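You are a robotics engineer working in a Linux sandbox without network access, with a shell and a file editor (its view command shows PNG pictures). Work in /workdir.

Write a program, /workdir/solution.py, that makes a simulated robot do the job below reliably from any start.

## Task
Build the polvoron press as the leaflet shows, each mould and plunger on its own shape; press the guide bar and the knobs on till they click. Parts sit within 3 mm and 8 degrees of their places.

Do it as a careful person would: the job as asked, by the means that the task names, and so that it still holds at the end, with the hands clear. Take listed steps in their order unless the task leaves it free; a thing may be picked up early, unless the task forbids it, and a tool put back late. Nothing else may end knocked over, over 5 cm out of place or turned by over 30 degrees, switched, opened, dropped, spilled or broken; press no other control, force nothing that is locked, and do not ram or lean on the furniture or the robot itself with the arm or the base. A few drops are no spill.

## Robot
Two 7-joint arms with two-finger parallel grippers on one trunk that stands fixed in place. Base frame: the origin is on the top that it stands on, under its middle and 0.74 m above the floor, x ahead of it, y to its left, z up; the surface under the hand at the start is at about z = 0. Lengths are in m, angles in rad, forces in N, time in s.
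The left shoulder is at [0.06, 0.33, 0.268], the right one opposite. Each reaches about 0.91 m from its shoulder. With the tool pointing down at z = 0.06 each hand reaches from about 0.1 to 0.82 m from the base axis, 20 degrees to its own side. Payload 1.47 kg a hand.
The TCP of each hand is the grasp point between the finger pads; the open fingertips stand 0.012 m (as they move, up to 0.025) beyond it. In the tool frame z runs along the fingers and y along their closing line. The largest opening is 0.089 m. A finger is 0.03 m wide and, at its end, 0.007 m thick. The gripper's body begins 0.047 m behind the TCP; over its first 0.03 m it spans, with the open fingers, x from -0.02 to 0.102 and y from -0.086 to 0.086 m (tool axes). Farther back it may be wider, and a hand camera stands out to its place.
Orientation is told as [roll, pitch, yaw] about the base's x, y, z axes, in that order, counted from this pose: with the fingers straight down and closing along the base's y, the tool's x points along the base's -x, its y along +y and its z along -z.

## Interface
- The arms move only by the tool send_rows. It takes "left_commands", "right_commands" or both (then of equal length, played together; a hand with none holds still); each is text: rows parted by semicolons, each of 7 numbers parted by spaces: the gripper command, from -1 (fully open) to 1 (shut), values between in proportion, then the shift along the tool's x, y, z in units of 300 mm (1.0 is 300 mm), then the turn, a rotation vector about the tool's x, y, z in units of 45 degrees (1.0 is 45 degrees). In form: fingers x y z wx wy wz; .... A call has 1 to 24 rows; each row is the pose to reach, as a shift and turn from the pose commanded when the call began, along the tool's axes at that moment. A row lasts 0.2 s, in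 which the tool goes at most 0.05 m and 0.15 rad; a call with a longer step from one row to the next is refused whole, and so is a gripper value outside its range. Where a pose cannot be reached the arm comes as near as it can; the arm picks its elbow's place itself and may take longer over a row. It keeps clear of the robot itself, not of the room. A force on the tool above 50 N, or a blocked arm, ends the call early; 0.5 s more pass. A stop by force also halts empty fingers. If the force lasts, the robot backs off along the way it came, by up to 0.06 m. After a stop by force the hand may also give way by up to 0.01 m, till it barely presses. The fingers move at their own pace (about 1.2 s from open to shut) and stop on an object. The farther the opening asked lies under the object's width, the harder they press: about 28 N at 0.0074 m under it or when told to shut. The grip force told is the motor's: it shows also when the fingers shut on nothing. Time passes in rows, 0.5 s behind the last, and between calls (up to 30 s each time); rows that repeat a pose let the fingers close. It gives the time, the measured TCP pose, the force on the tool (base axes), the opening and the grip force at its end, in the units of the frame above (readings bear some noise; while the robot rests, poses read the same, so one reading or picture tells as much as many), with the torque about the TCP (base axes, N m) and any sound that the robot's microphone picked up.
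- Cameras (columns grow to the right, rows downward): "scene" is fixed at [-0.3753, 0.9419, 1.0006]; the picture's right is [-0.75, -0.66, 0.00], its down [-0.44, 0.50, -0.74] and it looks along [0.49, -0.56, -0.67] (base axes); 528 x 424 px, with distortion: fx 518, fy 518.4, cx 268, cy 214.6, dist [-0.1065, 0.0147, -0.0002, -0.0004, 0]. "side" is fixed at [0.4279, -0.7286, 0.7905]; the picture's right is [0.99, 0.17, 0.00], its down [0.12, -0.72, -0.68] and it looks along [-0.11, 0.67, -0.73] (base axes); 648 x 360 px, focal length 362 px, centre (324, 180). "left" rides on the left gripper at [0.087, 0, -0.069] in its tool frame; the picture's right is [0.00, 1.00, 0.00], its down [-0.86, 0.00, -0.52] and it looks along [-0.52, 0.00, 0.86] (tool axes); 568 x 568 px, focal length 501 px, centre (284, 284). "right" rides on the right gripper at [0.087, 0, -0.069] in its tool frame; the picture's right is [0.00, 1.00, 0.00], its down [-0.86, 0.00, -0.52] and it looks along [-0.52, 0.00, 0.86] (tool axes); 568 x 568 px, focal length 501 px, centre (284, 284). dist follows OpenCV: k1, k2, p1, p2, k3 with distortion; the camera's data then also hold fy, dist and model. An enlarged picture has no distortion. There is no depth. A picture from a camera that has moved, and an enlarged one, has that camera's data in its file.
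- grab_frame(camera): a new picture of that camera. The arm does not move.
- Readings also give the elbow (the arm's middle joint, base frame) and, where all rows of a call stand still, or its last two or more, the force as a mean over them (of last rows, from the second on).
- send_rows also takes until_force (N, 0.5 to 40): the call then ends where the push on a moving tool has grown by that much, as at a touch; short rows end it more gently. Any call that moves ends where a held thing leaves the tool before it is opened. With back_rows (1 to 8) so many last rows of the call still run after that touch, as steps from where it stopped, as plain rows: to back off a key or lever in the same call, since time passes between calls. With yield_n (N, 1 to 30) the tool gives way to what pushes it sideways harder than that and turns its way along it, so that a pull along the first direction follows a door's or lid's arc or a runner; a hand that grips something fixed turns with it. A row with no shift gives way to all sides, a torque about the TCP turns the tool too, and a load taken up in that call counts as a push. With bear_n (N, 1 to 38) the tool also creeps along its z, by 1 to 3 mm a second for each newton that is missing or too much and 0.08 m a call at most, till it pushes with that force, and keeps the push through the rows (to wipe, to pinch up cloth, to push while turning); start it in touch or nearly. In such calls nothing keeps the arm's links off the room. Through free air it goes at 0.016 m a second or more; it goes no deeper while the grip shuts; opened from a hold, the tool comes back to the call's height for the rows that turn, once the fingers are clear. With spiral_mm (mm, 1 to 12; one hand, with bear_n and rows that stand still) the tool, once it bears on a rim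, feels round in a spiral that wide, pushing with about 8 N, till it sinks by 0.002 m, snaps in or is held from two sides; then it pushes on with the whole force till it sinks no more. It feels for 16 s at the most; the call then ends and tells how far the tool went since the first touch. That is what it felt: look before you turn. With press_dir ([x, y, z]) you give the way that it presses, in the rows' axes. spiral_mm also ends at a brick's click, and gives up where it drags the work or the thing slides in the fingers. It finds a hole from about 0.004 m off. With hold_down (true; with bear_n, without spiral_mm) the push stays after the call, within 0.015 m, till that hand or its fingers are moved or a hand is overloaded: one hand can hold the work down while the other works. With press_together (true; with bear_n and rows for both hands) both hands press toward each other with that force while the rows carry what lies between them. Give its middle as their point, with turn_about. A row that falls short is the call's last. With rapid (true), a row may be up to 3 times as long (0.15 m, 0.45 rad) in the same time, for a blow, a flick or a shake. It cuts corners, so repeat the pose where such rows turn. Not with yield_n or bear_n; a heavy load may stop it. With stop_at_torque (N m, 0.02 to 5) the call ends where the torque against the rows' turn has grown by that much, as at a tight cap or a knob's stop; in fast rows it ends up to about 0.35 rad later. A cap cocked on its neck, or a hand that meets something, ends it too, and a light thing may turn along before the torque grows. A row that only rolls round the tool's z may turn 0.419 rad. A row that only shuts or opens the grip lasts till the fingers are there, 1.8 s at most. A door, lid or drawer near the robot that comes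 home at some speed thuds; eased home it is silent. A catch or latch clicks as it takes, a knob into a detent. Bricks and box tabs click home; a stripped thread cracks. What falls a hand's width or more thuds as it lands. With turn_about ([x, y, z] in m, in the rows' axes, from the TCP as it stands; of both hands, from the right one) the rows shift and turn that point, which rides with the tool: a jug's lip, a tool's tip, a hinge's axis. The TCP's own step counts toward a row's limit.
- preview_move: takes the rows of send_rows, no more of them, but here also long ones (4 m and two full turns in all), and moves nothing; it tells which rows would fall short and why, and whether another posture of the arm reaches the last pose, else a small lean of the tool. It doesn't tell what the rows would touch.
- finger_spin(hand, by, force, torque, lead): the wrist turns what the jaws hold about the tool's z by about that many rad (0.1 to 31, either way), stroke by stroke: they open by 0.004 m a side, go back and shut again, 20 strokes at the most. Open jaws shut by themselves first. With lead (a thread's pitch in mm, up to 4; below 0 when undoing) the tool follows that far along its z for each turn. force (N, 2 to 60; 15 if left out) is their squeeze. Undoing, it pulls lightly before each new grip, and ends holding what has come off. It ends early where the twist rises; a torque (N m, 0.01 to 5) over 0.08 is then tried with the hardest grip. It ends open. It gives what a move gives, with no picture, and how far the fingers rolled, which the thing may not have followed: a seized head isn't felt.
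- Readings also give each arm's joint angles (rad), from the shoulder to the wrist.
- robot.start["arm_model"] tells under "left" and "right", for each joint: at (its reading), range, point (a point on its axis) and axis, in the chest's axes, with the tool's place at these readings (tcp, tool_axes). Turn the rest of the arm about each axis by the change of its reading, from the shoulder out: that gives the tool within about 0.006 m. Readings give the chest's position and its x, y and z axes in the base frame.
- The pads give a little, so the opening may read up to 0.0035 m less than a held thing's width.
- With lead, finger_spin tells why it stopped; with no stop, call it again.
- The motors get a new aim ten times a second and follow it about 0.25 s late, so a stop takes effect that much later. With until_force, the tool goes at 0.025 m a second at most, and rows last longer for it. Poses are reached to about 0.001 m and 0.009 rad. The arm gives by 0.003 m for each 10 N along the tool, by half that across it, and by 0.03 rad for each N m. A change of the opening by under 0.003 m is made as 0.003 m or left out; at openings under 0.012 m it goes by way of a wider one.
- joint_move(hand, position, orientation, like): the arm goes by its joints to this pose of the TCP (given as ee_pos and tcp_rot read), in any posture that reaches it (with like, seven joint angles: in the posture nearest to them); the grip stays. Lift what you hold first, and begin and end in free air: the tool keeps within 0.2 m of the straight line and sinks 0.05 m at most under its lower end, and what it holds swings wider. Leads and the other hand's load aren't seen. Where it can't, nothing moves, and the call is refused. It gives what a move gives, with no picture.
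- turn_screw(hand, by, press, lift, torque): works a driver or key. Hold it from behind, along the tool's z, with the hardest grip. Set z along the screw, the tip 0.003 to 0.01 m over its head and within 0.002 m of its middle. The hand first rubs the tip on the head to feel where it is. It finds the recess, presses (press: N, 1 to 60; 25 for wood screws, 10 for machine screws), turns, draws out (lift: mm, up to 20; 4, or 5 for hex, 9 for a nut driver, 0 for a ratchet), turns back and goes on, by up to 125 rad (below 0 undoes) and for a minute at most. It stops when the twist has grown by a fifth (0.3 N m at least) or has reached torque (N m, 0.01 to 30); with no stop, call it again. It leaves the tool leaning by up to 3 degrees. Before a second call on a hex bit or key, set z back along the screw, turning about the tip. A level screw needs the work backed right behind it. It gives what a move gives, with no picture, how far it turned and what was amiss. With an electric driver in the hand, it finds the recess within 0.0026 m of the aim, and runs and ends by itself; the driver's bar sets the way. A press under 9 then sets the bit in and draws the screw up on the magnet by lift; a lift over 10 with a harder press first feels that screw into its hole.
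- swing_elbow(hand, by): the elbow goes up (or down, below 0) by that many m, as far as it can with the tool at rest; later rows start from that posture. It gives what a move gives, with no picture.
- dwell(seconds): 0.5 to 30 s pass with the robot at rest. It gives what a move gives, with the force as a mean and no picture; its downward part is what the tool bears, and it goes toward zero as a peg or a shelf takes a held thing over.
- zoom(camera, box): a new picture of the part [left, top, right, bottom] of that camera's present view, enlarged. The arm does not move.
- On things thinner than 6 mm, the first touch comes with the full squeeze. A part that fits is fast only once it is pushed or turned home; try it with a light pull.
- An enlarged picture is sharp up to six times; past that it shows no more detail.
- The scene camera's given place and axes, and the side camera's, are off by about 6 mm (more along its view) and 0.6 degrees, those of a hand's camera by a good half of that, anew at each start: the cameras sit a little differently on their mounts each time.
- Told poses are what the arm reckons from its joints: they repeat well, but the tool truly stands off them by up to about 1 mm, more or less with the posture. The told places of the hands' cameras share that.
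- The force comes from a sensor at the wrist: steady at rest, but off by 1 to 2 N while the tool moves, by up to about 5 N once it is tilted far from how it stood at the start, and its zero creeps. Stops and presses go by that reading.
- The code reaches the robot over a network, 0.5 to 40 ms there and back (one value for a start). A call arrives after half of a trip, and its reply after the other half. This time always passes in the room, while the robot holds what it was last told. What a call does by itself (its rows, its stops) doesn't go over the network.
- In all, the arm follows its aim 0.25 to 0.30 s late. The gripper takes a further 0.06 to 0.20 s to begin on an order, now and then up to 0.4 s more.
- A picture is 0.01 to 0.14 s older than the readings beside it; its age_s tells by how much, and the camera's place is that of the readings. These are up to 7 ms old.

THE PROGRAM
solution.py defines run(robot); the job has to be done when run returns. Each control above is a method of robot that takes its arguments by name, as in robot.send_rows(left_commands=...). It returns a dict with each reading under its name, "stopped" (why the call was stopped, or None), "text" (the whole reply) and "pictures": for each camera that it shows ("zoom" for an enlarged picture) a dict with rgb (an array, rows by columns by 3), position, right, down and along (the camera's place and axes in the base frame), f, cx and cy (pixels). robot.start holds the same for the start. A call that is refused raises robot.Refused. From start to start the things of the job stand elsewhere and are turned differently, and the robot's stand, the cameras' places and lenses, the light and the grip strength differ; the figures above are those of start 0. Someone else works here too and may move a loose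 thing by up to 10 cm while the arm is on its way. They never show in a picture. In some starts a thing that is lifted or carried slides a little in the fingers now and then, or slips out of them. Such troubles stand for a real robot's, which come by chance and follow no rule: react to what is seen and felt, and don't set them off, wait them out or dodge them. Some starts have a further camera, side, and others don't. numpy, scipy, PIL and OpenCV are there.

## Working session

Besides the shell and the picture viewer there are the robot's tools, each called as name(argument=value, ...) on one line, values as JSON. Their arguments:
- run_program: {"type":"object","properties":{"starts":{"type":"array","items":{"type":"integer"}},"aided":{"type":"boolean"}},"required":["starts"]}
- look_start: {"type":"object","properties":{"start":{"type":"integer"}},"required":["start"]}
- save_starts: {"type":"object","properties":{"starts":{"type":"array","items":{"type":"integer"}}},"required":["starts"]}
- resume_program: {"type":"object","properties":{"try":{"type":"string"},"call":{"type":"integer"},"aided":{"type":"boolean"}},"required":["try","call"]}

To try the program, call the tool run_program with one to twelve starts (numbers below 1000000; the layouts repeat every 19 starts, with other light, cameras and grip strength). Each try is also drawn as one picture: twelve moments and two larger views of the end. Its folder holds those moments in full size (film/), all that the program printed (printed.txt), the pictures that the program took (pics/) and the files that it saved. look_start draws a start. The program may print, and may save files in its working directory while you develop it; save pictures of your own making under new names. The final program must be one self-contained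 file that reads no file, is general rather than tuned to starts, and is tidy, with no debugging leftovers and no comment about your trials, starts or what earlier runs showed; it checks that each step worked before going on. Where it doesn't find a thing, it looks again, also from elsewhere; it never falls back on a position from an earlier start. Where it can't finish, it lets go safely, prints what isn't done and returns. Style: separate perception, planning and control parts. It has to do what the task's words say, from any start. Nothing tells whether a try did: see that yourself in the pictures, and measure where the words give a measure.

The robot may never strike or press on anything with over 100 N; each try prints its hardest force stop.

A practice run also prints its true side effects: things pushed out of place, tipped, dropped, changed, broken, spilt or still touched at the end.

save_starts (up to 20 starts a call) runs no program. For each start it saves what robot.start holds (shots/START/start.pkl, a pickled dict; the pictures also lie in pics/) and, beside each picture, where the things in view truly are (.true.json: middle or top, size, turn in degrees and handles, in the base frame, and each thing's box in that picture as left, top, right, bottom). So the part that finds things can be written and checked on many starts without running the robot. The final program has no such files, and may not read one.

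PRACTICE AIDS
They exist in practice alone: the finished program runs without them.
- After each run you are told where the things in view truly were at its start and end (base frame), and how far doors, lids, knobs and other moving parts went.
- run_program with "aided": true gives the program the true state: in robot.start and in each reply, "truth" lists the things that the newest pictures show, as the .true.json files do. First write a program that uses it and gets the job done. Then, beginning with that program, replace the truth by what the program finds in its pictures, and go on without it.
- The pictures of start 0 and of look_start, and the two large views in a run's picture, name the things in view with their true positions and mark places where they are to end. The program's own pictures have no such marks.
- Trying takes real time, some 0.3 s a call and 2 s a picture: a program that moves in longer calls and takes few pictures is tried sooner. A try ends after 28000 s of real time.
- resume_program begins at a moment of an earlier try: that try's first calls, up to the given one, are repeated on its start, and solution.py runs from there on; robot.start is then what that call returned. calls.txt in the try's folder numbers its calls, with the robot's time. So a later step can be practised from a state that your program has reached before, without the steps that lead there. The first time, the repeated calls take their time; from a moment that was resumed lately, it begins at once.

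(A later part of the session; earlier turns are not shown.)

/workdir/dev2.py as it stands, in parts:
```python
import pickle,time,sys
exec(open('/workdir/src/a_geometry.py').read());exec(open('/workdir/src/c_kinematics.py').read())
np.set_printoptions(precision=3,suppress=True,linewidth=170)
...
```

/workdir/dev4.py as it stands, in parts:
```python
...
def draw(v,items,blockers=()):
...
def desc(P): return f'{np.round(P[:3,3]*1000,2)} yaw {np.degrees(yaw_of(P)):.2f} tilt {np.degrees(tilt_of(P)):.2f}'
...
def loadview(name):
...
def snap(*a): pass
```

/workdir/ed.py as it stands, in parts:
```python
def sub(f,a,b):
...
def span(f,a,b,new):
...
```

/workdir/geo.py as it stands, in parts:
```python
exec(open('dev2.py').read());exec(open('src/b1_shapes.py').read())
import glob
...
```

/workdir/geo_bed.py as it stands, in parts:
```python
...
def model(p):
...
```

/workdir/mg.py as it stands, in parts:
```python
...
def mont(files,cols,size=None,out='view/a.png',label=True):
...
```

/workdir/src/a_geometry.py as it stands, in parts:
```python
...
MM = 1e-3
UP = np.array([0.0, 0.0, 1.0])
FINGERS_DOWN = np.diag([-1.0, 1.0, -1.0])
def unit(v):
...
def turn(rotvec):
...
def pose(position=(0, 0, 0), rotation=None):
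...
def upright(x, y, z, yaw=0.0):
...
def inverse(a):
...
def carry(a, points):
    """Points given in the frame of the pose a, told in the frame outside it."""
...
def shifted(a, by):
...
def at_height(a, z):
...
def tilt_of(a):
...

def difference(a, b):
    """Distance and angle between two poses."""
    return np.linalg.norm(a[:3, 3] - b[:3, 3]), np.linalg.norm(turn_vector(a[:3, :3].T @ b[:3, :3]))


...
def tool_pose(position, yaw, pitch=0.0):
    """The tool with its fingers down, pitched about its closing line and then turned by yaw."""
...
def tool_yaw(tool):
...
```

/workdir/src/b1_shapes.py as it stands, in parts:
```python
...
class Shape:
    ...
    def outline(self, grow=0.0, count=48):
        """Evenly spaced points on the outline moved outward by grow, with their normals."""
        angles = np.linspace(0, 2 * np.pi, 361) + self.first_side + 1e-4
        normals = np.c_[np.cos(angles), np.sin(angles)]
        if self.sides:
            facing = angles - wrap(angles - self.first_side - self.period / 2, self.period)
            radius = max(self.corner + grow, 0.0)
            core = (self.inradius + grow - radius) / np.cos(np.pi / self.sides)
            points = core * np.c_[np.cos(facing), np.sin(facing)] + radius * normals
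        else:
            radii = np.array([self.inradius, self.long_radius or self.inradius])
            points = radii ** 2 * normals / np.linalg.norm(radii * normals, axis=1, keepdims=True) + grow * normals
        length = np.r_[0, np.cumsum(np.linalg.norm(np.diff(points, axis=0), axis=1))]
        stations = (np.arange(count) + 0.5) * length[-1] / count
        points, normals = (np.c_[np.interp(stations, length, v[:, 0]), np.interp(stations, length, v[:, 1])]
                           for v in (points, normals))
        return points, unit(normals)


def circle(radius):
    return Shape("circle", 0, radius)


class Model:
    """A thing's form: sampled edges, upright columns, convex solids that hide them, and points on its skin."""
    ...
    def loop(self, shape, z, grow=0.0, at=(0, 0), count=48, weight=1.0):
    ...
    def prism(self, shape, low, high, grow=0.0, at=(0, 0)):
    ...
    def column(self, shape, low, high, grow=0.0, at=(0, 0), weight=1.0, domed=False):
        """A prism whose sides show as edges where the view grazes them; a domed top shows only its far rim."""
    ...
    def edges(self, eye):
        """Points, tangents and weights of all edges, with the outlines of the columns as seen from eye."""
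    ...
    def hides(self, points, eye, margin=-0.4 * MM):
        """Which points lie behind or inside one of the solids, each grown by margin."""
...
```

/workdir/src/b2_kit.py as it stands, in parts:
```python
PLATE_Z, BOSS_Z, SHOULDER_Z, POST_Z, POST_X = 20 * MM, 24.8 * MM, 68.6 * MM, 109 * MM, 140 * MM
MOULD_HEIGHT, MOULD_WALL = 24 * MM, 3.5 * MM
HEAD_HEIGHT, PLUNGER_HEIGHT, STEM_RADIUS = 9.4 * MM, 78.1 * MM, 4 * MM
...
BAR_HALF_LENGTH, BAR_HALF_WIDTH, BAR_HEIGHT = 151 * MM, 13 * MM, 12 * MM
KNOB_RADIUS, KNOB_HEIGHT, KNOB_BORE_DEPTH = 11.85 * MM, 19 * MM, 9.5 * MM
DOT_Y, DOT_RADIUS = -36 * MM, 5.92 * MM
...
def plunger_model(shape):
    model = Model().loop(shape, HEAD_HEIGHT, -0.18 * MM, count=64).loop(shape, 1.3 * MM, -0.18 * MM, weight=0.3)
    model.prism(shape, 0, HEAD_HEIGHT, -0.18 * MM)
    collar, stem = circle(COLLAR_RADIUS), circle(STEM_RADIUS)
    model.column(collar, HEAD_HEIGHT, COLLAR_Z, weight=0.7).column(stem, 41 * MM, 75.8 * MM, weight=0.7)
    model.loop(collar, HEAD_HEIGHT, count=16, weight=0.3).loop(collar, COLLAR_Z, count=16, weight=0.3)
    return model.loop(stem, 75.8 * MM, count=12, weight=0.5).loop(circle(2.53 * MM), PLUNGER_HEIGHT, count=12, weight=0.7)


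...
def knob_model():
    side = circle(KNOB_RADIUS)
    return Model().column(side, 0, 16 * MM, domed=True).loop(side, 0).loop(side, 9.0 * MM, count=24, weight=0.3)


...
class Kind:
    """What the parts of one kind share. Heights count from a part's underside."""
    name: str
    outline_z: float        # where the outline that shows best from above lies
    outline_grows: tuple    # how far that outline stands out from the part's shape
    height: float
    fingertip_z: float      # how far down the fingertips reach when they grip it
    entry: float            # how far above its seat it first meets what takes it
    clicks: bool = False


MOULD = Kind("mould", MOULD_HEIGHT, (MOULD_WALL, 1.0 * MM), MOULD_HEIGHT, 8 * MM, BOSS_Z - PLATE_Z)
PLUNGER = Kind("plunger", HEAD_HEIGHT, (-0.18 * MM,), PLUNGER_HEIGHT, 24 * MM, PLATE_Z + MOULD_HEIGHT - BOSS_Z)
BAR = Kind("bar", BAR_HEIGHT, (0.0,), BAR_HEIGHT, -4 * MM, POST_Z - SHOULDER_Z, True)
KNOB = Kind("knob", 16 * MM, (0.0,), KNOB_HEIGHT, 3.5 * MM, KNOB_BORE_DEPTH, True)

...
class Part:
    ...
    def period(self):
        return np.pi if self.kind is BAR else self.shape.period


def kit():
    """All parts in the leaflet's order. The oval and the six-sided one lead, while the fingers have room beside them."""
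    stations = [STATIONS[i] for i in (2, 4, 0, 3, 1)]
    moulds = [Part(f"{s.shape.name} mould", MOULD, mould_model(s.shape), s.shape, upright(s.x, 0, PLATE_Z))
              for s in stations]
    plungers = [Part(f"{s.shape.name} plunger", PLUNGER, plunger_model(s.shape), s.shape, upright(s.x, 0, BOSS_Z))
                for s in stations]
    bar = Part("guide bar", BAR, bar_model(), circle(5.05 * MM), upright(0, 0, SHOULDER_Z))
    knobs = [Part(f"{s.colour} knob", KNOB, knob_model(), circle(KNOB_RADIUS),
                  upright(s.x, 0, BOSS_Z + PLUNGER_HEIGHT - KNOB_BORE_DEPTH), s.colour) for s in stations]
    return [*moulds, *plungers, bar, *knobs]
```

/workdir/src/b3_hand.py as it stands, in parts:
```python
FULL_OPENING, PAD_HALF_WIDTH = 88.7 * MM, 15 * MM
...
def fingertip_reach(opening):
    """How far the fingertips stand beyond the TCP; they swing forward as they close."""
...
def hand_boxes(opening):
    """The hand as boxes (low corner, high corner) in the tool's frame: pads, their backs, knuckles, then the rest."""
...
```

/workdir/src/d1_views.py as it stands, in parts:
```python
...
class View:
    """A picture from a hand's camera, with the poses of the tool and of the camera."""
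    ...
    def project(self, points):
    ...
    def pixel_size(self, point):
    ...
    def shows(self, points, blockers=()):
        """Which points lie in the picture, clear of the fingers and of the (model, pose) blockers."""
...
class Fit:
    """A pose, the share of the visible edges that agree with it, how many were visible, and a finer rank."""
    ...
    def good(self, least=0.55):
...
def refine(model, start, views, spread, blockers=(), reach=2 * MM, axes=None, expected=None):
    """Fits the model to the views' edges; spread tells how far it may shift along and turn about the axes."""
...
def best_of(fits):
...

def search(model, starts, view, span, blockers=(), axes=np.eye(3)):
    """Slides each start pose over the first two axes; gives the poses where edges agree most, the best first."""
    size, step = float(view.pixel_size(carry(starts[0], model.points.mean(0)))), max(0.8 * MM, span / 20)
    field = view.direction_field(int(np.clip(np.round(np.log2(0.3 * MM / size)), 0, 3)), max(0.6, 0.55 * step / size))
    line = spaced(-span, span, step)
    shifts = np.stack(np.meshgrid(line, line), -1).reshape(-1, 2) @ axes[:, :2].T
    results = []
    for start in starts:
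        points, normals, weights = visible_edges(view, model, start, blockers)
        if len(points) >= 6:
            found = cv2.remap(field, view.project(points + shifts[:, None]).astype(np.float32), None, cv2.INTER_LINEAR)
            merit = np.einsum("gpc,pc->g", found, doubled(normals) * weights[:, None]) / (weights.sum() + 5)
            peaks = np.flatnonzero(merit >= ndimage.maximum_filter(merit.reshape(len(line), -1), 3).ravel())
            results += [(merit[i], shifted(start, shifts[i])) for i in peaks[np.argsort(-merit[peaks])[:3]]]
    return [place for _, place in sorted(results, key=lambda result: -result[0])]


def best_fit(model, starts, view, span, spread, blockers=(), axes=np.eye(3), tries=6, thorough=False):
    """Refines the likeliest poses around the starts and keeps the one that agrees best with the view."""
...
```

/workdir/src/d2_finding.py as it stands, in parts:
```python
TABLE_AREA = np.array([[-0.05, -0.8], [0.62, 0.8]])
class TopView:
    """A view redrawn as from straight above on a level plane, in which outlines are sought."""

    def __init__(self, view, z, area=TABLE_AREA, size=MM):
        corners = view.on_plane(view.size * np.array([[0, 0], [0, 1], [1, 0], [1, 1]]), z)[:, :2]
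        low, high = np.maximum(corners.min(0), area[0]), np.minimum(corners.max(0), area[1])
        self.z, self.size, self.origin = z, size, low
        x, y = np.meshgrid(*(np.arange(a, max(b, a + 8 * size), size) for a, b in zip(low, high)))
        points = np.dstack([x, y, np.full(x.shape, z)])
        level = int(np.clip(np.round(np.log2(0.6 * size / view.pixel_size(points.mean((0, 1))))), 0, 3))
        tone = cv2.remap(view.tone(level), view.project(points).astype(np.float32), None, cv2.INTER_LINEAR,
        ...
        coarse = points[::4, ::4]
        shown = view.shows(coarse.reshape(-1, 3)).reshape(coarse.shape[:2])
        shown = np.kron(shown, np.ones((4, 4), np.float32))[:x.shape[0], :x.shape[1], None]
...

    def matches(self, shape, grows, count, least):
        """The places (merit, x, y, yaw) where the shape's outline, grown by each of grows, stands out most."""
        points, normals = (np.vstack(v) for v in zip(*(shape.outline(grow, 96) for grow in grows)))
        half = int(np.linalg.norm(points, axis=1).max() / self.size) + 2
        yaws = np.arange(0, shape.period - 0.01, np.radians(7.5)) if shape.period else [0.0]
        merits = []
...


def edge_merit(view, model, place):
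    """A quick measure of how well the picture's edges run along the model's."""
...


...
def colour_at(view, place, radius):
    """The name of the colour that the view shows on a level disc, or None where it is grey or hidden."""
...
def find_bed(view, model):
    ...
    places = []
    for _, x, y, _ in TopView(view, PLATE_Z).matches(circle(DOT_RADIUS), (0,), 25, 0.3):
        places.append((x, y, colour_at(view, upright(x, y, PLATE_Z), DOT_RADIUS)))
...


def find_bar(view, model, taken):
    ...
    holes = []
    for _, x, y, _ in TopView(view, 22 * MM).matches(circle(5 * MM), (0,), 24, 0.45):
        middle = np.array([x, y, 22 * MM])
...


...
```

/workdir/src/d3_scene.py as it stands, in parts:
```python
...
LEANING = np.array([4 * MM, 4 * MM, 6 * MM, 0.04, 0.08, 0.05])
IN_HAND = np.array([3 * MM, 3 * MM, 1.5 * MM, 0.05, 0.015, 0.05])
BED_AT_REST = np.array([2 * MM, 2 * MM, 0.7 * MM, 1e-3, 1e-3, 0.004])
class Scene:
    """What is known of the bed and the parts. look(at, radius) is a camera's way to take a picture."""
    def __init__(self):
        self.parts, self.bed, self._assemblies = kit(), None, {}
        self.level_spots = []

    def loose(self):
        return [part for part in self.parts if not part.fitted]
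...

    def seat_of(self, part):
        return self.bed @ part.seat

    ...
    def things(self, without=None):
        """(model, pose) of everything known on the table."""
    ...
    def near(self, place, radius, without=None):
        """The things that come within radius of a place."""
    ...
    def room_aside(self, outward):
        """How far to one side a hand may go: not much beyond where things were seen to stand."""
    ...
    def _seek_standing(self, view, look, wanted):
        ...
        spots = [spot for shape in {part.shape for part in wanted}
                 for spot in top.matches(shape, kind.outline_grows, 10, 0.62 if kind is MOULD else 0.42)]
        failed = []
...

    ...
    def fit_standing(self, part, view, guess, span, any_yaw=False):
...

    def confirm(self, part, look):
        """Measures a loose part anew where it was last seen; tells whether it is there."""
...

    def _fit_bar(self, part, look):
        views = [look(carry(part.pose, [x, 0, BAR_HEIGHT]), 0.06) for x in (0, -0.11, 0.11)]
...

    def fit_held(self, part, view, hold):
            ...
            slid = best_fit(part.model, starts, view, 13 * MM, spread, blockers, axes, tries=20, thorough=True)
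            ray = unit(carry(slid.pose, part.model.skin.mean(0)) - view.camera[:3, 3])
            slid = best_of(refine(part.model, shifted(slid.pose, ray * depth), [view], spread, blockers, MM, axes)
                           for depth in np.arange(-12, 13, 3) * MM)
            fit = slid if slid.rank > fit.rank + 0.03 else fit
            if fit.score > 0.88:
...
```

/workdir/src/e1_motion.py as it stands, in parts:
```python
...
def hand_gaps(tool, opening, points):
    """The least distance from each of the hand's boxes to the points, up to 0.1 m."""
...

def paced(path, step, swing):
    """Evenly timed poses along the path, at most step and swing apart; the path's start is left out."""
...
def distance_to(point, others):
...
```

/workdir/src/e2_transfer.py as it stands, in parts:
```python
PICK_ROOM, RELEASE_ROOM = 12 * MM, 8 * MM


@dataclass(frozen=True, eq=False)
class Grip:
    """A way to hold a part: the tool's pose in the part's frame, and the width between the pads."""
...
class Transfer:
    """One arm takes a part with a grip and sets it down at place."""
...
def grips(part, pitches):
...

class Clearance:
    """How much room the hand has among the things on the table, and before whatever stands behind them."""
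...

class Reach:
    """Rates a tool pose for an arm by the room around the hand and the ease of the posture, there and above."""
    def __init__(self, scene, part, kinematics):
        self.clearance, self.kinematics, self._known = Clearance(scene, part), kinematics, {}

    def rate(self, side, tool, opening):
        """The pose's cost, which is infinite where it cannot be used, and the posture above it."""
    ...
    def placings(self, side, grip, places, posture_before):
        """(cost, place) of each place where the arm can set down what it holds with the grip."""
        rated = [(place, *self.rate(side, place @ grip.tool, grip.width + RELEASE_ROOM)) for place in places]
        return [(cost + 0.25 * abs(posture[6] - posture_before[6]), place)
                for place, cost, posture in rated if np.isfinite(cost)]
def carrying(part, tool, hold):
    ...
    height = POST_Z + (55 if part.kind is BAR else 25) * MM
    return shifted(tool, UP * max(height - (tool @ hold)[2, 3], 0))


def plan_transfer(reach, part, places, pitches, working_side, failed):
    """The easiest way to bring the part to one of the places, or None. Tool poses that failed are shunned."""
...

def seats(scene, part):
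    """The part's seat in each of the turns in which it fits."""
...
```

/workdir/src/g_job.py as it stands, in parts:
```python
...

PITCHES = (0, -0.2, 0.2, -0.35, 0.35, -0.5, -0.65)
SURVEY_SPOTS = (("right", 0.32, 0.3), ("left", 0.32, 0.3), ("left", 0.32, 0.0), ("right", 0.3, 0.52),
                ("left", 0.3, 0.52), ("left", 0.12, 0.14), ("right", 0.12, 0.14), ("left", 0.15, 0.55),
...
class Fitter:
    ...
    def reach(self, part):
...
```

View /workdir/view/a.png

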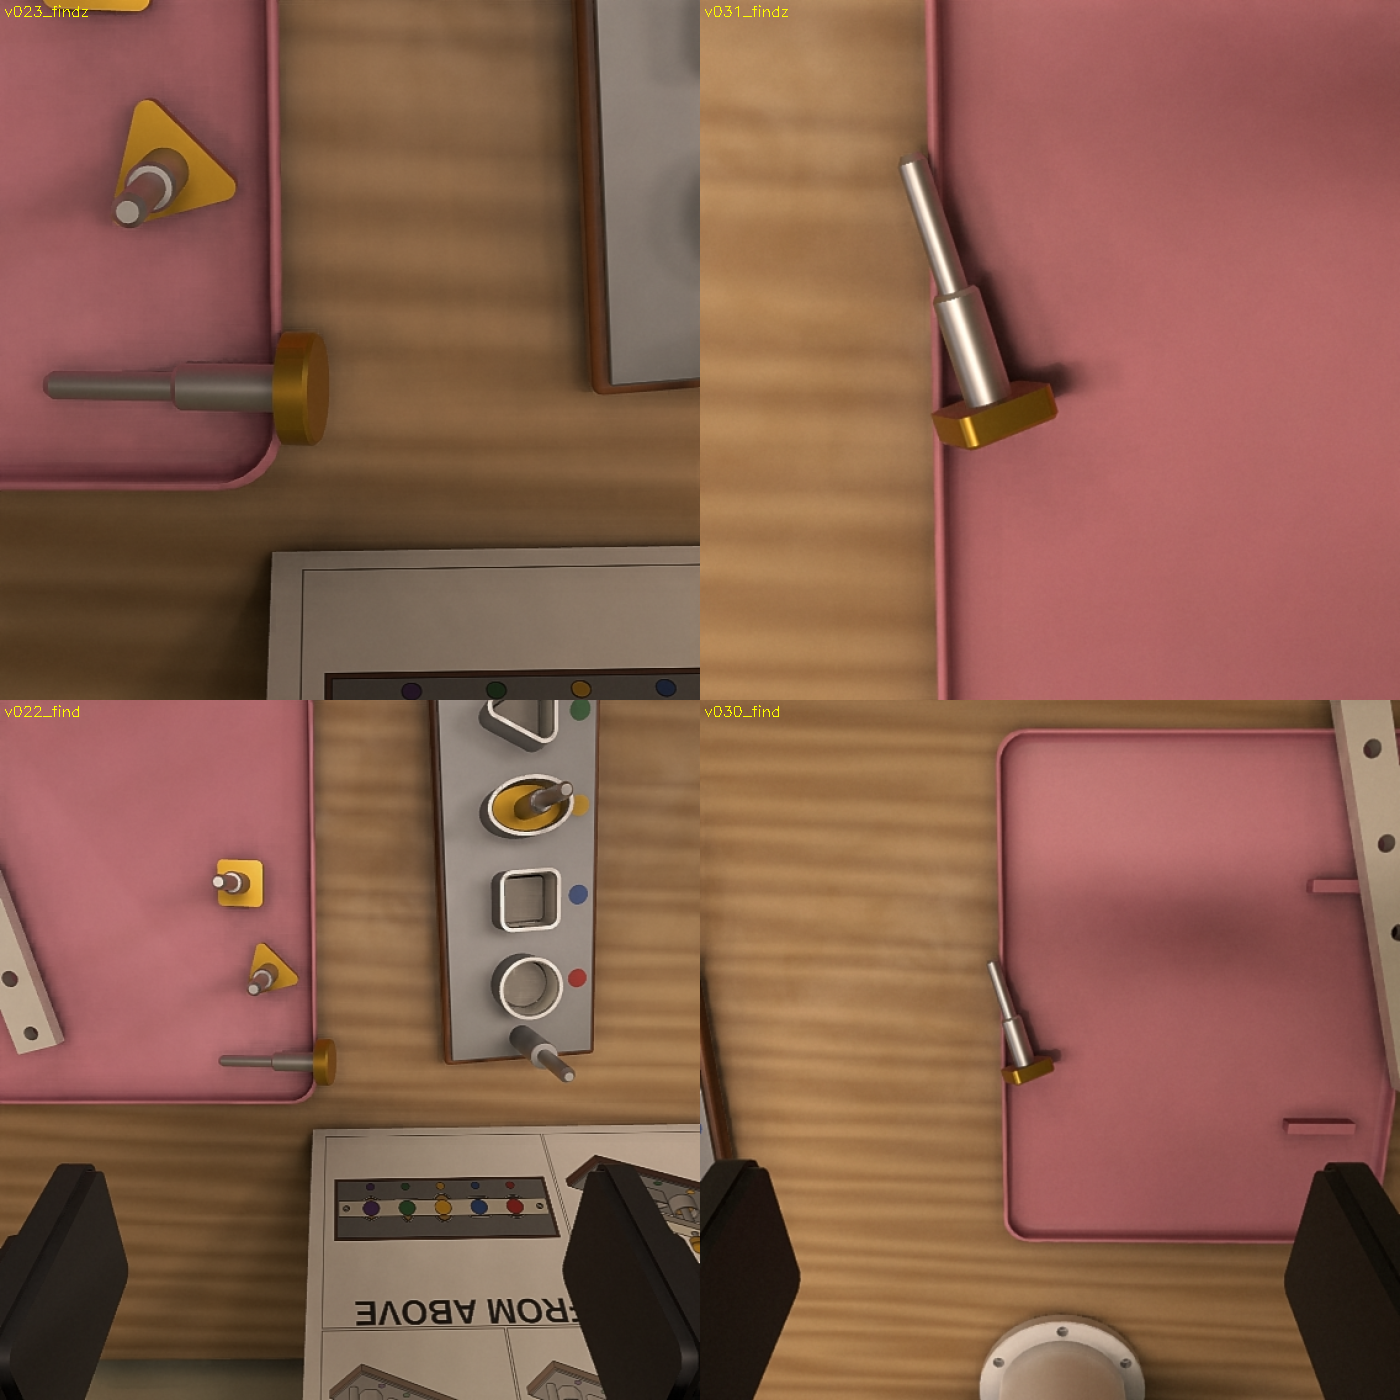

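```bash
cd /workdir; python3 - <<'E'
from ed import *
# --- geometry / kit
sub('a_geometry.py','def difference(a, b):','''def stands(a):
    return tilt_of(a) < 0.7


def turned_about(a, point, rotvec):
    return pose(point, turn(rotvec)) @ shifted(a, -point)


def difference(a, b):''')
sub('b1_shapes.py','''        return points, unit(normals)

''','''        return points, unit(normals)

    def outlines(self, grows):
        return tuple(np.vstack(v) for v in zip(*(self.outline(grow, 96) for grow in grows)))

''')
sub('b2_kit.py','''    clicks: bool = False
''','''    clicks: bool = False
    waist: tuple = ()       # from where to where it is gripped once it has toppled
    droop: float = 0.0      # how far its top points down when it lies on its side
''')
sub('b2_kit.py','8 * MM, BOSS_Z - PLATE_Z)','8 * MM, BOSS_Z - PLATE_Z,\n             waist=(1 * MM, 23 * MM))')
sub('b2_kit.py','PLATE_Z + MOULD_HEIGHT - BOSS_Z)','PLATE_Z + MOULD_HEIGHT - BOSS_Z,\n               waist=(46 * MM, 76 * MM), droop=0.12)')
sub('b2_kit.py','KNOB_BORE_DEPTH, True)','KNOB_BORE_DEPTH, True, (1 * MM, 16 * MM))')
sub('b2_kit.py','''        return np.pi if self.kind is BAR else self.shape.period
''','''        return np.pi if self.kind is BAR else self.shape.period

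    @property
    def on_side(self):
        """Its rotation when it lies on its side with its top toward x."""
        return turn([0, np.pi / 2 + self.kind.droop, 0]) @ turn(-UP * self.shape.first_side)

    def middle(self, place):
        return carry(place, UP * self.kind.height / 2)

    def lowest(self, place):
        return carry(place, self.model.skin)[:, 2].min()

    def resting(self, rotation, spot):
        """The pose in which it rests on a level spot with this rotation."""
        place = pose(rotation=rotation)
        return shifted(place, np.subtract(spot, [*self.middle(place)[:2], self.lowest(place)]))
''')
sub('b2_kit.py','''    return Model().column(side, 0, 16 * MM, domed=True).loop(side, 0).loop(side, 9.0 * MM, count=24, weight=0.3)''',
'''    model = Model().column(side, 0, 16 * MM, domed=True).loop(side, 0).loop(side, 9.0 * MM, count=24, weight=0.3)
    return model.loop(circle(KNOB_BORE_RADIUS), 0, count=24)''')
sub('b2_kit.py','KNOB_RADIUS, KNOB_HEIGHT, KNOB_BORE_DEPTH = 11.85 * MM, 19 * MM, 9.5 * MM','KNOB_RADIUS, KNOB_HEIGHT, KNOB_BORE_RADIUS, KNOB_BORE_DEPTH = 11.85 * MM, 19 * MM, 4.3 * MM, 9.5 * MM')
# --- finding
sub('d2_finding.py','def __init__(self, view, z, area=TABLE_AREA, size=MM):','def __init__(self, view, z, blockers=(), size=MM):')
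sub('d2_finding.py','np.maximum(corners.min(0), area[0]), np.minimum(corners.max(0), area[1])','np.maximum(corners.min(0), TABLE_AREA[0]), np.minimum(corners.max(0), TABLE_AREA[1])')
sub('d2_finding.py','view.shows(coarse.reshape(-1, 3))','view.shows(coarse.reshape(-1, 3), blockers)')
span('d2_finding.py','    def matches(','        half = int(','''    def matches(self, outline, period, count, least):
        """The places (merit, x, y, yaw) where an outline, given by its points and normals, stands out most."""
        points, normals = outline
''')
sub('d2_finding.py','np.arange(0, shape.period - 0.01, np.radians(7.5)) if shape.period else [0.0]','np.arange(0, period - 0.01, np.radians(7.5)) if period else [0.0]')
sub('d2_finding.py','matches(circle(DOT_RADIUS), (0,), 25, 0.3)','matches(circle(DOT_RADIUS).outline(0, 96), 0, 25, 0.3)')
sub('d2_finding.py','matches(circle(5 * MM), (0,), 24, 0.45)','matches(circle(5 * MM).outline(0, 96), 0, 24, 0.45)')
sub('d2_finding.py','def edge_merit(','''def outline_from_above(model, place):
    """The points and normals of the model's edges as they show from straight above."""
    eye = carry(inverse(place), UP * 10)
    points, tangents, _ = model.edges(eye)
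    keep = ~model.hides(points, eye)
    return carry(place, points[keep])[:, :2], unit(np.cross(tangents[keep] @ place[:3, :3].T, UP))[:, :2]


def edge_merit(''')
# --- scene
sub('d3_scene.py','top.matches(shape, kind.outline_grows, 10, 0.62 if kind is MOULD else 0.42)','top.matches(shape.outlines(kind.outline_grows), shape.period, 10, 0.62 if kind is MOULD else 0.42)')
sub('d3_scene.py','IN_HAND = ','TOPPLED = np.array([5 * MM, 5 * MM, 4 * MM, 0.12, 0.12, 0.12])\nIN_HAND = ')
span('d3_scene.py','    def confirm(','    def _fit_bar','''    def seek_fallen(self, part, look):
        """Seeks a part that may lean on something, or lie on its side or its top; tells whether it was found."""
        view, others, fits = look(), self.things(part), []
        rests = [(np.eye(3), part.shape.period), (part.on_side, 2 * np.pi)] + [(FINGERS_DOWN, 0)] * (part.kind is KNOB)
        for rotation, period in rests:
            place = part.resting(rotation, 0 * UP)
            outline = part.shape.outlines(part.kind.outline_grows) if stands(place) else outline_from_above(part.model, place)
            height = (part.kind.outline_z if stands(place) else part.middle(place)[2]) + 4 * MM
            spots = [(x, y, yaw) for _, x, y, yaw in TopView(view, height, others).matches(outline, period, 30, 0.2)
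                     if not part.colour or colour_at(view, upright(x, y, height), KNOB_RADIUS) == part.colour]
            for x, y, yaw in spots[:3]:
                guesses = [upright(x, y, 4 * MM, yaw + flip) @ place for flip in ((0, np.pi) if period > np.pi else (0,))]
                close = look(part.middle(guesses[0]), 0.02 + part.kind.height / 2)
                fits += [self.fit_fallen(part, close, guess, True) for guess in guesses]
                log('    fallen', round(fits[-1].score, 2), round(fits[-1].rank, 2), desc(fits[-1].pose), round(fits[-len(guesses)].score, 2))  # dev
        fits = [fit for fit in fits if fit.good(0.72)]
        part.pose = best_of(fits).pose if fits else None
        return bool(fits)

    def fit_fallen(self, part, view, guess, any_roll=False):
        middle, rolls = part.middle(guess), np.arange(0, part.period, 0.2) if any_roll and part.period else [0]
        tips = [0 * UP, *np.eye(3) * 0.17, *np.eye(3) * -0.17]
        starts = [turned_about(guess @ upright(0, 0, 0, roll), middle, tip) for roll in rolls for tip in tips]
        return best_fit(part.model, starts, view, 10 * MM, TOPPLED, self.near(guess, 0.08, part), tries=10, thorough=True)

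    def confirm(self, part, look):
        """Measures a loose part anew where it was last seen; tells whether it is there."""
        if part.kind is BAR:
            fit = self._fit_bar(part, look)
        elif tilt_of(part.pose) > 0.06 or part.pose[2, 3] > 12 * MM:
            view = look(part.middle(part.pose), 0.02 + part.kind.height / 2)
            fit = self.fit_fallen(part, view, part.pose)
            snap('fallen', view, [(part.model, fit.pose)], [])  # dev
        else:
            view = look(part.pose[:3, 3] + UP * part.kind.height / 3, 0.035 + part.kind.height / 4)
            fit = self.fit_standing(part, view, at_height(part.pose, 2 * MM), 10 * MM)
            if part.colour and colour_at(view, pose(part.middle(fit.pose)), KNOB_RADIUS) not in (part.colour, None):
                fit.score = 0.0
        log('  confirm', round(fit.score, 2), desc(fit.pose))  # dev
        part.pose = fit.pose if fit.good() else part.pose
        return fit.good()

''')
E
cat > t17.py <<'E'
exec(open('/workdir/dev4.py').read())
from mg import mont
def log(*a): print(*a)
def crop(v):
    def look(at=None,radius=0.04):
        if at is None: return v
        u=v.project(at);h=radius/v.pixel_size(at);k=284/h
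        M=np.array([[k,0,283.5-k*u[0]],[0,k,283.5-k*u[1]]])
        im=cv2.warpAffine(v.rgb,M,(568,568),flags=cv2.INTER_CUBIC)
        c=M@np.r_[v.centre,1]
        return View(dict(rgb=im,f=v.focal*k,cx=c[0]+.5,cy=c[1]+.5),v.tool,inverse(v.tool)@v.camera,v.opening)
    return look
ims=[]
for f,name in (('runs/012_start45/v022_find','round plunger'),('runs/012_start50/v030_find','square plunger')):
    v=loadview(f);S=Scene();p=next(p for p in S.parts if p.name==name);t=time.time()
    print(S.seek_fallen(p,crop(v)),time.time()-t)
    if p.pose is not None: print(p.middle(p.pose),desc(p.pose));ims.append(draw(crop(v)(p.middle(p.pose),0.06),[(p.model,p.pose)]))
mont(ims,2,450)
E
python3 t17.py; grep -h MOVED runs/012_start45/log.txt runs/012_start50/log.txt | tail -3
```

```text
    fallen 0.4 0.26 [437.28 148.39  -1.35] yaw 0.23 tilt 9.00 0.4
    fallen 0.55 0.32 [331.34 135.81   7.02] yaw 8.28 tilt 0.52 0.55
    fallen 0.28 0.21 [374.27 143.4    7.54] yaw 0.01 tilt 9.79 0.28
    fallen 0.36 0.23 [595.1   99.48  18.19] yaw -80.94 tilt 91.51 0.6
    fallen 0.27 0.2 [482.77 -60.55  10.76] yaw 90.99 tilt 87.01 0.61
    fallen 0.37 0.24 [410.29 138.55  10.38] yaw -2.06 tilt 85.08 0.44
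False 2.3168694972991943
    fallen 0.22 0.16 [ 215.72 -306.3     5.92] yaw 0.43 tilt 10.77 0.22
    fallen 0.31 0.25 [ 423.12 -491.76    5.2 ] yaw 90.20 tilt 0.44 0.31
    fallen 0.31 0.24 [ 423.17 -495.78    1.59] yaw 89.96 tilt 10.76 0.31
    fallen 0.36 0.27 [ 393.1  -276.42   25.13] yaw -145.89 tilt 105.29 0.59
    fallen 0.3 0.2 [ 513.33 -509.24   11.37] yaw -165.40 tilt 90.94 0.46
    fallen 0.33 0.24 [ 342.47 -296.63   26.58] yaw 26.68 tilt 106.91 0.49
False 5.539727210998535
[310s c299]    MOVED round plunger [484.  28.  39.] [489. -18.  15.] tilt 101
[279s c268]    MOVED six-sided plunger [ 450. -247.   39.] [ 452. -243.   39.] tilt 0
[392s c374]    MOVED square plunger [ 331. -321.   43.] [ 352. -296.   19.] tilt 95Traceback (most recent call last):
  File "/workdir/t17.py", line 18, in <module>
    mont(ims,2,450)
    ~~~~^^^^^^^^^^^
  File "/workdir/mg.py", line 10, in mont
    H=max(i.shape[0] for i in ims);W=max(i.shape[1] for i in ims)
ValueError: max() iterable argument is empty
```

```bash
cd /workdir; cat >> t17.py <<'E'
E
python3 - <<'E'
src=open('/workdir/t17.py').read().split('ims=[]')[0]
exec(src)
ims=[]
for f,name,g in (('runs/012_start45/v023_findz','round plunger',(0.489,-0.018,-np.pi/2)),('runs/012_start50/v031_findz','square plunger',(0.352,-0.296,0.45))):
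    v=loadview(f);S=Scene();p=next(p for p in S.parts if p.name==name)
    guess=upright(g[0],g[1],4*MM,g[2])@p.resting(p.on_side,0*UP)
    c=crop(v)(p.middle(guess),0.059)
    fits=[S.fit_fallen(p,c,gg,True) for gg in (guess,turned_about(guess,p.middle(guess),UP*np.pi))]
    f=best_of(fits);print([round(x.score,2) for x in fits],p.middle(f.pose),desc(f.pose))
    ims.append(draw(crop(v)(p.middle(guess),0.05),[(p.model,f.pose)]))
mont(ims,2,600)
E
```

```text
[np.float64(0.79), np.float64(0.28)] [ 0.488 -0.018  0.017] [487.04  20.25  21.61] yaw -90.16 tilt 97.49
[np.float64(0.74), np.float64(0.45)] [ 0.349 -0.295  0.009] [ 311.62 -306.8    12.14] yaw 43.91 tilt 94.54
```

View /workdir/view/a.png

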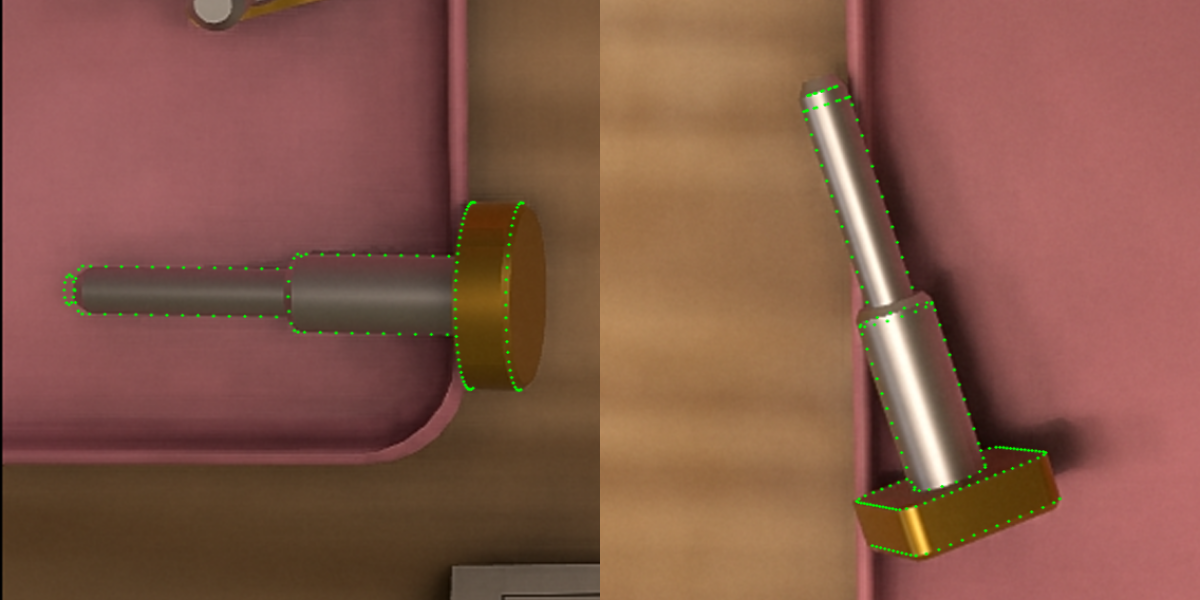

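```bash
cd /workdir; python3 - <<'E'
from ed import *
sub('b2_kit.py','    model.prism(shape, 0, HEAD_HEIGHT, -0.18 * MM)\n','    model.loop(shape, 0, -1.5 * MM, weight=0.3).prism(shape, 0, HEAD_HEIGHT, -0.18 * MM)\n')
sub('d1_views.py','def search(','''def at_best_depth(model, start, views, spread, blockers, axes=None):
    """Refines the pose from several distances along the last view's line of sight, and keeps the best."""
    ray = unit(carry(start, model.skin.mean(0)) - views[-1].camera[:3, 3])
    return best_of(refine(model, shifted(start, ray * depth), views, spread, blockers, MM, axes)
                   for depth in np.arange(-12, 13, 3) * MM)


def search(''')
span('d3_scene.py','            ray = unit(carry(slid.pose','            fit = slid if','''            slid = at_best_depth(part.model, slid.pose, [view], spread, blockers, axes)
''')
span('d3_scene.py','    def seek_fallen(','    def confirm(','''    def seek_fallen(self, part, look):
        """Seeks a part that may lean on something, or lie on its side or its top; tells whether it was found."""
        view, others, best = look(), self.things(part), Fit(None)
        rests = [(np.eye(3), part.period), (part.on_side, 2 * np.pi)] + [(FINGERS_DOWN, 0)] * (part.kind is KNOB)
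        for rotation, period in rests:
            place = part.resting(rotation, UP * 3 * MM)
            outline, height = outline_from_above(part.model, place), part.middle(place)[2]
            if stands(place):
                outline, height = part.shape.outlines(part.kind.outline_grows), part.kind.outline_z + 6 * MM
            spots = [(x, y, yaw) for _, x, y, yaw in TopView(view, height, others).matches(outline, period, 30, 0.2)
                     if not part.colour or colour_at(view, upright(x, y, height), KNOB_RADIUS) == part.colour]
            for x, y, yaw in spots[:3]:
                close = look(np.array([x, y, part.middle(place)[2]]), 0.02 + part.kind.height / 2)
                for flip in (0, np.pi) if period > np.pi else (0,):
                    fit = self.fit_fallen(part, [close], upright(x, y, 0, yaw + flip) @ place, True)
                    if fit.good(0): log('    fallen', round(fit.score, 2), round(fit.rank, 2), desc(fit.pose))  # dev
                    if fit.good(0.68) and fit.rank > best.rank:
                        best, self.sightings[part] = fit, [close]
        part.pose = best.pose
        return best.pose is not None

    def fit_fallen(self, part, views, guess, any_roll=False):
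        rolls = np.arange(0, part.period, 0.2) if any_roll and part.period else [0]
        starts = [turned_about(guess @ upright(0, 0, 0, roll), part.middle(guess), tip)
                  for roll in rolls for tip in (0 * UP, *np.eye(3) * 0.17, *np.eye(3) * -0.17)]
        blockers = self.near(guess, 0.08, part)
        fit = best_fit(part.model, starts, views[-1], 10 * MM, TOPPLED, blockers, tries=10, thorough=True)
        return at_best_depth(part.model, fit.pose, views, TOPPLED, blockers)

''')
sub('d3_scene.py','''            view = look(part.middle(part.pose), 0.02 + part.kind.height / 2)
            fit = self.fit_fallen(part, view, part.pose)
            snap('fallen', view,''','''            views = self.sightings.setdefault(part, [])
            views.append(look(part.middle(part.pose), 0.02 + part.kind.height / 2))
            fit = self.fit_fallen(part, views[-3:], part.pose)
            snap('fallen', views[-1],''')
sub('d3_scene.py','        self.level_spots = []\n','        self.level_spots = []\n        self.sightings = {}\n')
sub('d3_scene.py','    def seat_of(','''    def moved(self, part, place):
        """Notes that the part is now at this place (None: unknown), so that older pictures of it no longer hold."""
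        part.pose = place
        self.sightings.pop(part, None)

    def seat_of(''')

# --- planning
span('e2_transfer.py','class Clearance:','class Reach','''def turning_grips(part):
    """Grips on a toppled part, most of them from aslant, so that the hand has room to turn it up."""
    waist = np.outer(np.linspace(*part.kind.waist, 16), UP)
    line, axis = carry(part.pose, waist), part.pose[:3, 2]
    depth = max(part.lowest(part.pose) + 1.5 * MM, line[:, 2].min() - 7 * MM)
    yaws = np.arange(12) * np.pi / 6 if axis[2] < -0.7 else np.arctan2(axis[1], axis[0]) + np.array([0, np.pi])
    for yaw, pitch, offset in itertools.product(yaws, TURNING_PITCHES, np.arange(-15, 16, 5) * MM):
        tool = tool_pose((*line.mean(0)[:2], depth), yaw, pitch)
        width = 2 * STEM_RADIUS if part.kind is PLUNGER else np.ptp(carry(part.pose, part.model.skin) @ tool[:3, 1])
        lower_corner = PAD_HALF_WIDTH * np.sign(tool[2, 0]) * -1, 0, fingertip_reach(width)
        tool = shifted(tool @ pose(np.negative(lower_corner)), offset * np.array([np.cos(yaw), np.sin(yaw), 0]))
        local = carry(inverse(tool), line)
        covered = np.ptp(waist) * ((np.abs(local[:, 0]) < PAD_HALF_WIDTH) & (local[:, 2] < fingertip_reach(width)))
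        if covered.mean() > 6 * MM:
            yield Grip(inverse(part.pose) @ tool, width, (max(15 * MM - covered.mean(), 0) / (5 * MM)) ** 2)


class Clearance:
    """How much room the hand has among the things on the table, and before whatever stands around them."""

    def __init__(self, scene, without):
        self.points = np.vstack([carry(place, model.skin) for model, place in scene.things(without)])
        self.far_side = max(self.points[:, 0].max(), without.pose[0, 3], 0.48) + 0.03
        self.sides = -scene.room_aside(-1), scene.room_aside(1)

    def cost(self, tool, opening):
        boxes = hand_boxes(opening)[6:]
        corners = carry(tool, np.concatenate([np.c_[boxes[:, a, 0], boxes[:, b, 1], boxes[:, c, 2]]
                                              for a, b, c in itertools.product((0, 1), repeat=3)]))
        headroom = corners[:, 2].min() - 15 * MM
        if headroom < 1.5 * MM:
            return np.inf
        gaps = hand_gaps(tool, opening, self.points)
        fingers, body = gaps[:4].min(), min(gaps[4:].min(), headroom)
        overhang = max((corners[:, 0] - self.far_side - 0.6 * corners[:, 2]).max(),
                       self.sides[0] - corners[:, 1].min() - 0.02, corners[:, 1].max() - self.sides[1] - 0.02)
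        if min(fingers, body) < 1.5 * MM or overhang > 0.05:
            return np.inf
        shortfalls = (6 * MM - fingers) / (2 * MM), (15 * MM - body) / (6 * MM), (overhang + 0.02) / 0.02
        return (np.maximum(shortfalls, 0) ** 2).sum()

    def is_free(self, spot, radius):
        return np.linalg.norm(self.points[:, :2] - spot[:2], axis=1).min() > radius


''')
sub('e2_transfer.py',"        covered = np.ptp(waist) * (","        covered = np.ptp(part.kind.waist) * (")
sub('e2_transfer.py',"PAD_HALF_WIDTH * np.sign(tool[2, 0]) * -1, 0,","-PAD_HALF_WIDTH * np.sign(tool[2, 0]), 0,")
sub('e2_transfer.py','PICK_ROOM, RELEASE_ROOM = 12 * MM, 8 * MM\n','''PICK_ROOM, RELEASE_ROOM = 12 * MM, 8 * MM
PITCHES = (0, -0.2, 0.2, -0.35, 0.35, -0.5, -0.65)
TURNING_PITCHES = (-0.6, -0.5, -0.4, -0.15, 0.15, 0.5, 0.8, 0.9, 1.0)
''')
sub('g_job.py','PITCHES = (0, -0.2, 0.2, -0.35, 0.35, -0.5, -0.65)\n','')
sub('e2_transfer.py','        self.clearance, self.kinematics, self._known = Clearance(scene, part), kinematics, {}','        self.part, self.clearance, self.kinematics, self._known = part, Clearance(scene, part), kinematics, {}')
span('e2_transfer.py','        rated = [(place, *self.rate','        return [(cost + 0.25','''        corners = carry(grip.tool, [(x, 0, fingertip_reach(grip.width)) for x in (-PAD_HALF_WIDTH, PAD_HALF_WIDTH)])
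        rated = [(place, *self.rate(side, place @ grip.tool, grip.width + RELEASE_ROOM)) for place in places
                 if self.part.kind is BAR or carry(place, corners)[:, 2].min() > self.part.lowest(place) - 4 * MM]
''')
span('e2_transfer.py','def plan_transfer(','def seats(','''def easiest_transfer(reach, holds, places, working_side, failed):
    """The easiest way to bring the part to one of the places, or None. Tool poses that failed are shunned."""
    picks, best = [], None
    for side, grip in itertools.product(reach.kinematics, holds):
        pick = reach.part.pose @ grip.tool
        cost, posture = reach.rate(side, pick, grip.width + PICK_ROOM)
        alike = np.array([pick[:3, 1] @ tool[:3, 1] for tool in failed if difference(pick, tool)[0] < 0.02])
        cost += grip.cost + (side != working_side) + (3 * alike ** 2 + 2 * np.maximum(alike, 0)).sum()
        picks.append((cost, side, grip, posture))
    for cost, side, grip, posture in sorted(picks, key=lambda pick: pick[0]):
        if cost < (best.cost if best else np.inf):
            for more, place in reach.placings(side, grip, places, posture):
                if not best or cost + more < best.cost:
                    best = Transfer(side, grip, place, cost + more)
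    return best


def plan_transfer(scene, reach, working_side, failed):
    """The part's next move and whether it ends on its seat; if not, it ends where the part is easier to take."""
    part = reach.part
    holds = list(grips(part, PITCHES) if stands(part.pose) else turning_grips(part))
    for some in (list(grips(part, PITCHES[:1])), holds) if stands(part.pose) else ():
        transfer = easiest_transfer(reach, some, seats(scene, part), working_side, failed)
        if transfer and (some is holds or transfer.cost < 2.5):
            return transfer, True
    spots = free_spots(scene, reach)
    transfer = easiest_transfer(reach, holds, standing_places(part, spots), working_side, failed)
    if not stands(part.pose) and not (transfer and transfer.cost < 12):
        lying = [part.resting(turn(UP * (np.arctan2(*(arm.shoulder - spot)[1::-1]) + swing)) @ part.on_side, spot)
                 for spot in spots for arm in reach.kinematics.values() for swing in (-0.5, 0, 0.5)]
        transfer = easiest_transfer(reach, holds, lying, working_side, failed) or transfer
    return transfer, False


def free_spots(scene, reach):
    """The nearest spots that are known to be level and are free now."""
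    part = reach.part
    free = [spot for spot in scene.level_spots if reach.clearance.is_free(spot, 0.04)
            and not (tilt_of(part.pose) < 0.06 and distance_to(spot, [part.pose[:3, 3]]) < 0.02)]
    return [] if part.kind is BAR else sorted(free, key=lambda spot: distance_to(spot, [part.pose[:3, 3]]))[:6]


def standing_places(part, spots):
    return [part.resting(turn(UP * yaw), spot) for spot in spots for yaw in np.arange(12) * np.pi / 6]


''')
sub('e2_transfer.py','max(height - (tool @ hold)[2, 3], 0)','max(height - part.lowest(tool @ hold), 0)')
sub('e1_motion.py','def paced(','''def straightened(tool):
    """The tool with its fingers down if it leans far, so that it sweeps no wide circle when it turns."""
    return tool if -tool[2, 2] > np.cos(0.7) else tool_pose(tool[:3, 3], tool_yaw(tool))


def paced(''')
E
grep -n "level_spots" src/*.py | cut -c1-150
```

```text
src/d3_scene.py:13:        self.level_spots = []
src/d3_scene.py:94:                    self.level_spots.append(fit.pose[:3, 3])
src/e2_transfer.py:166:    free = [spot for spot in scene.level_spots if reach.clearance.is_free(spot, 0.04)
```

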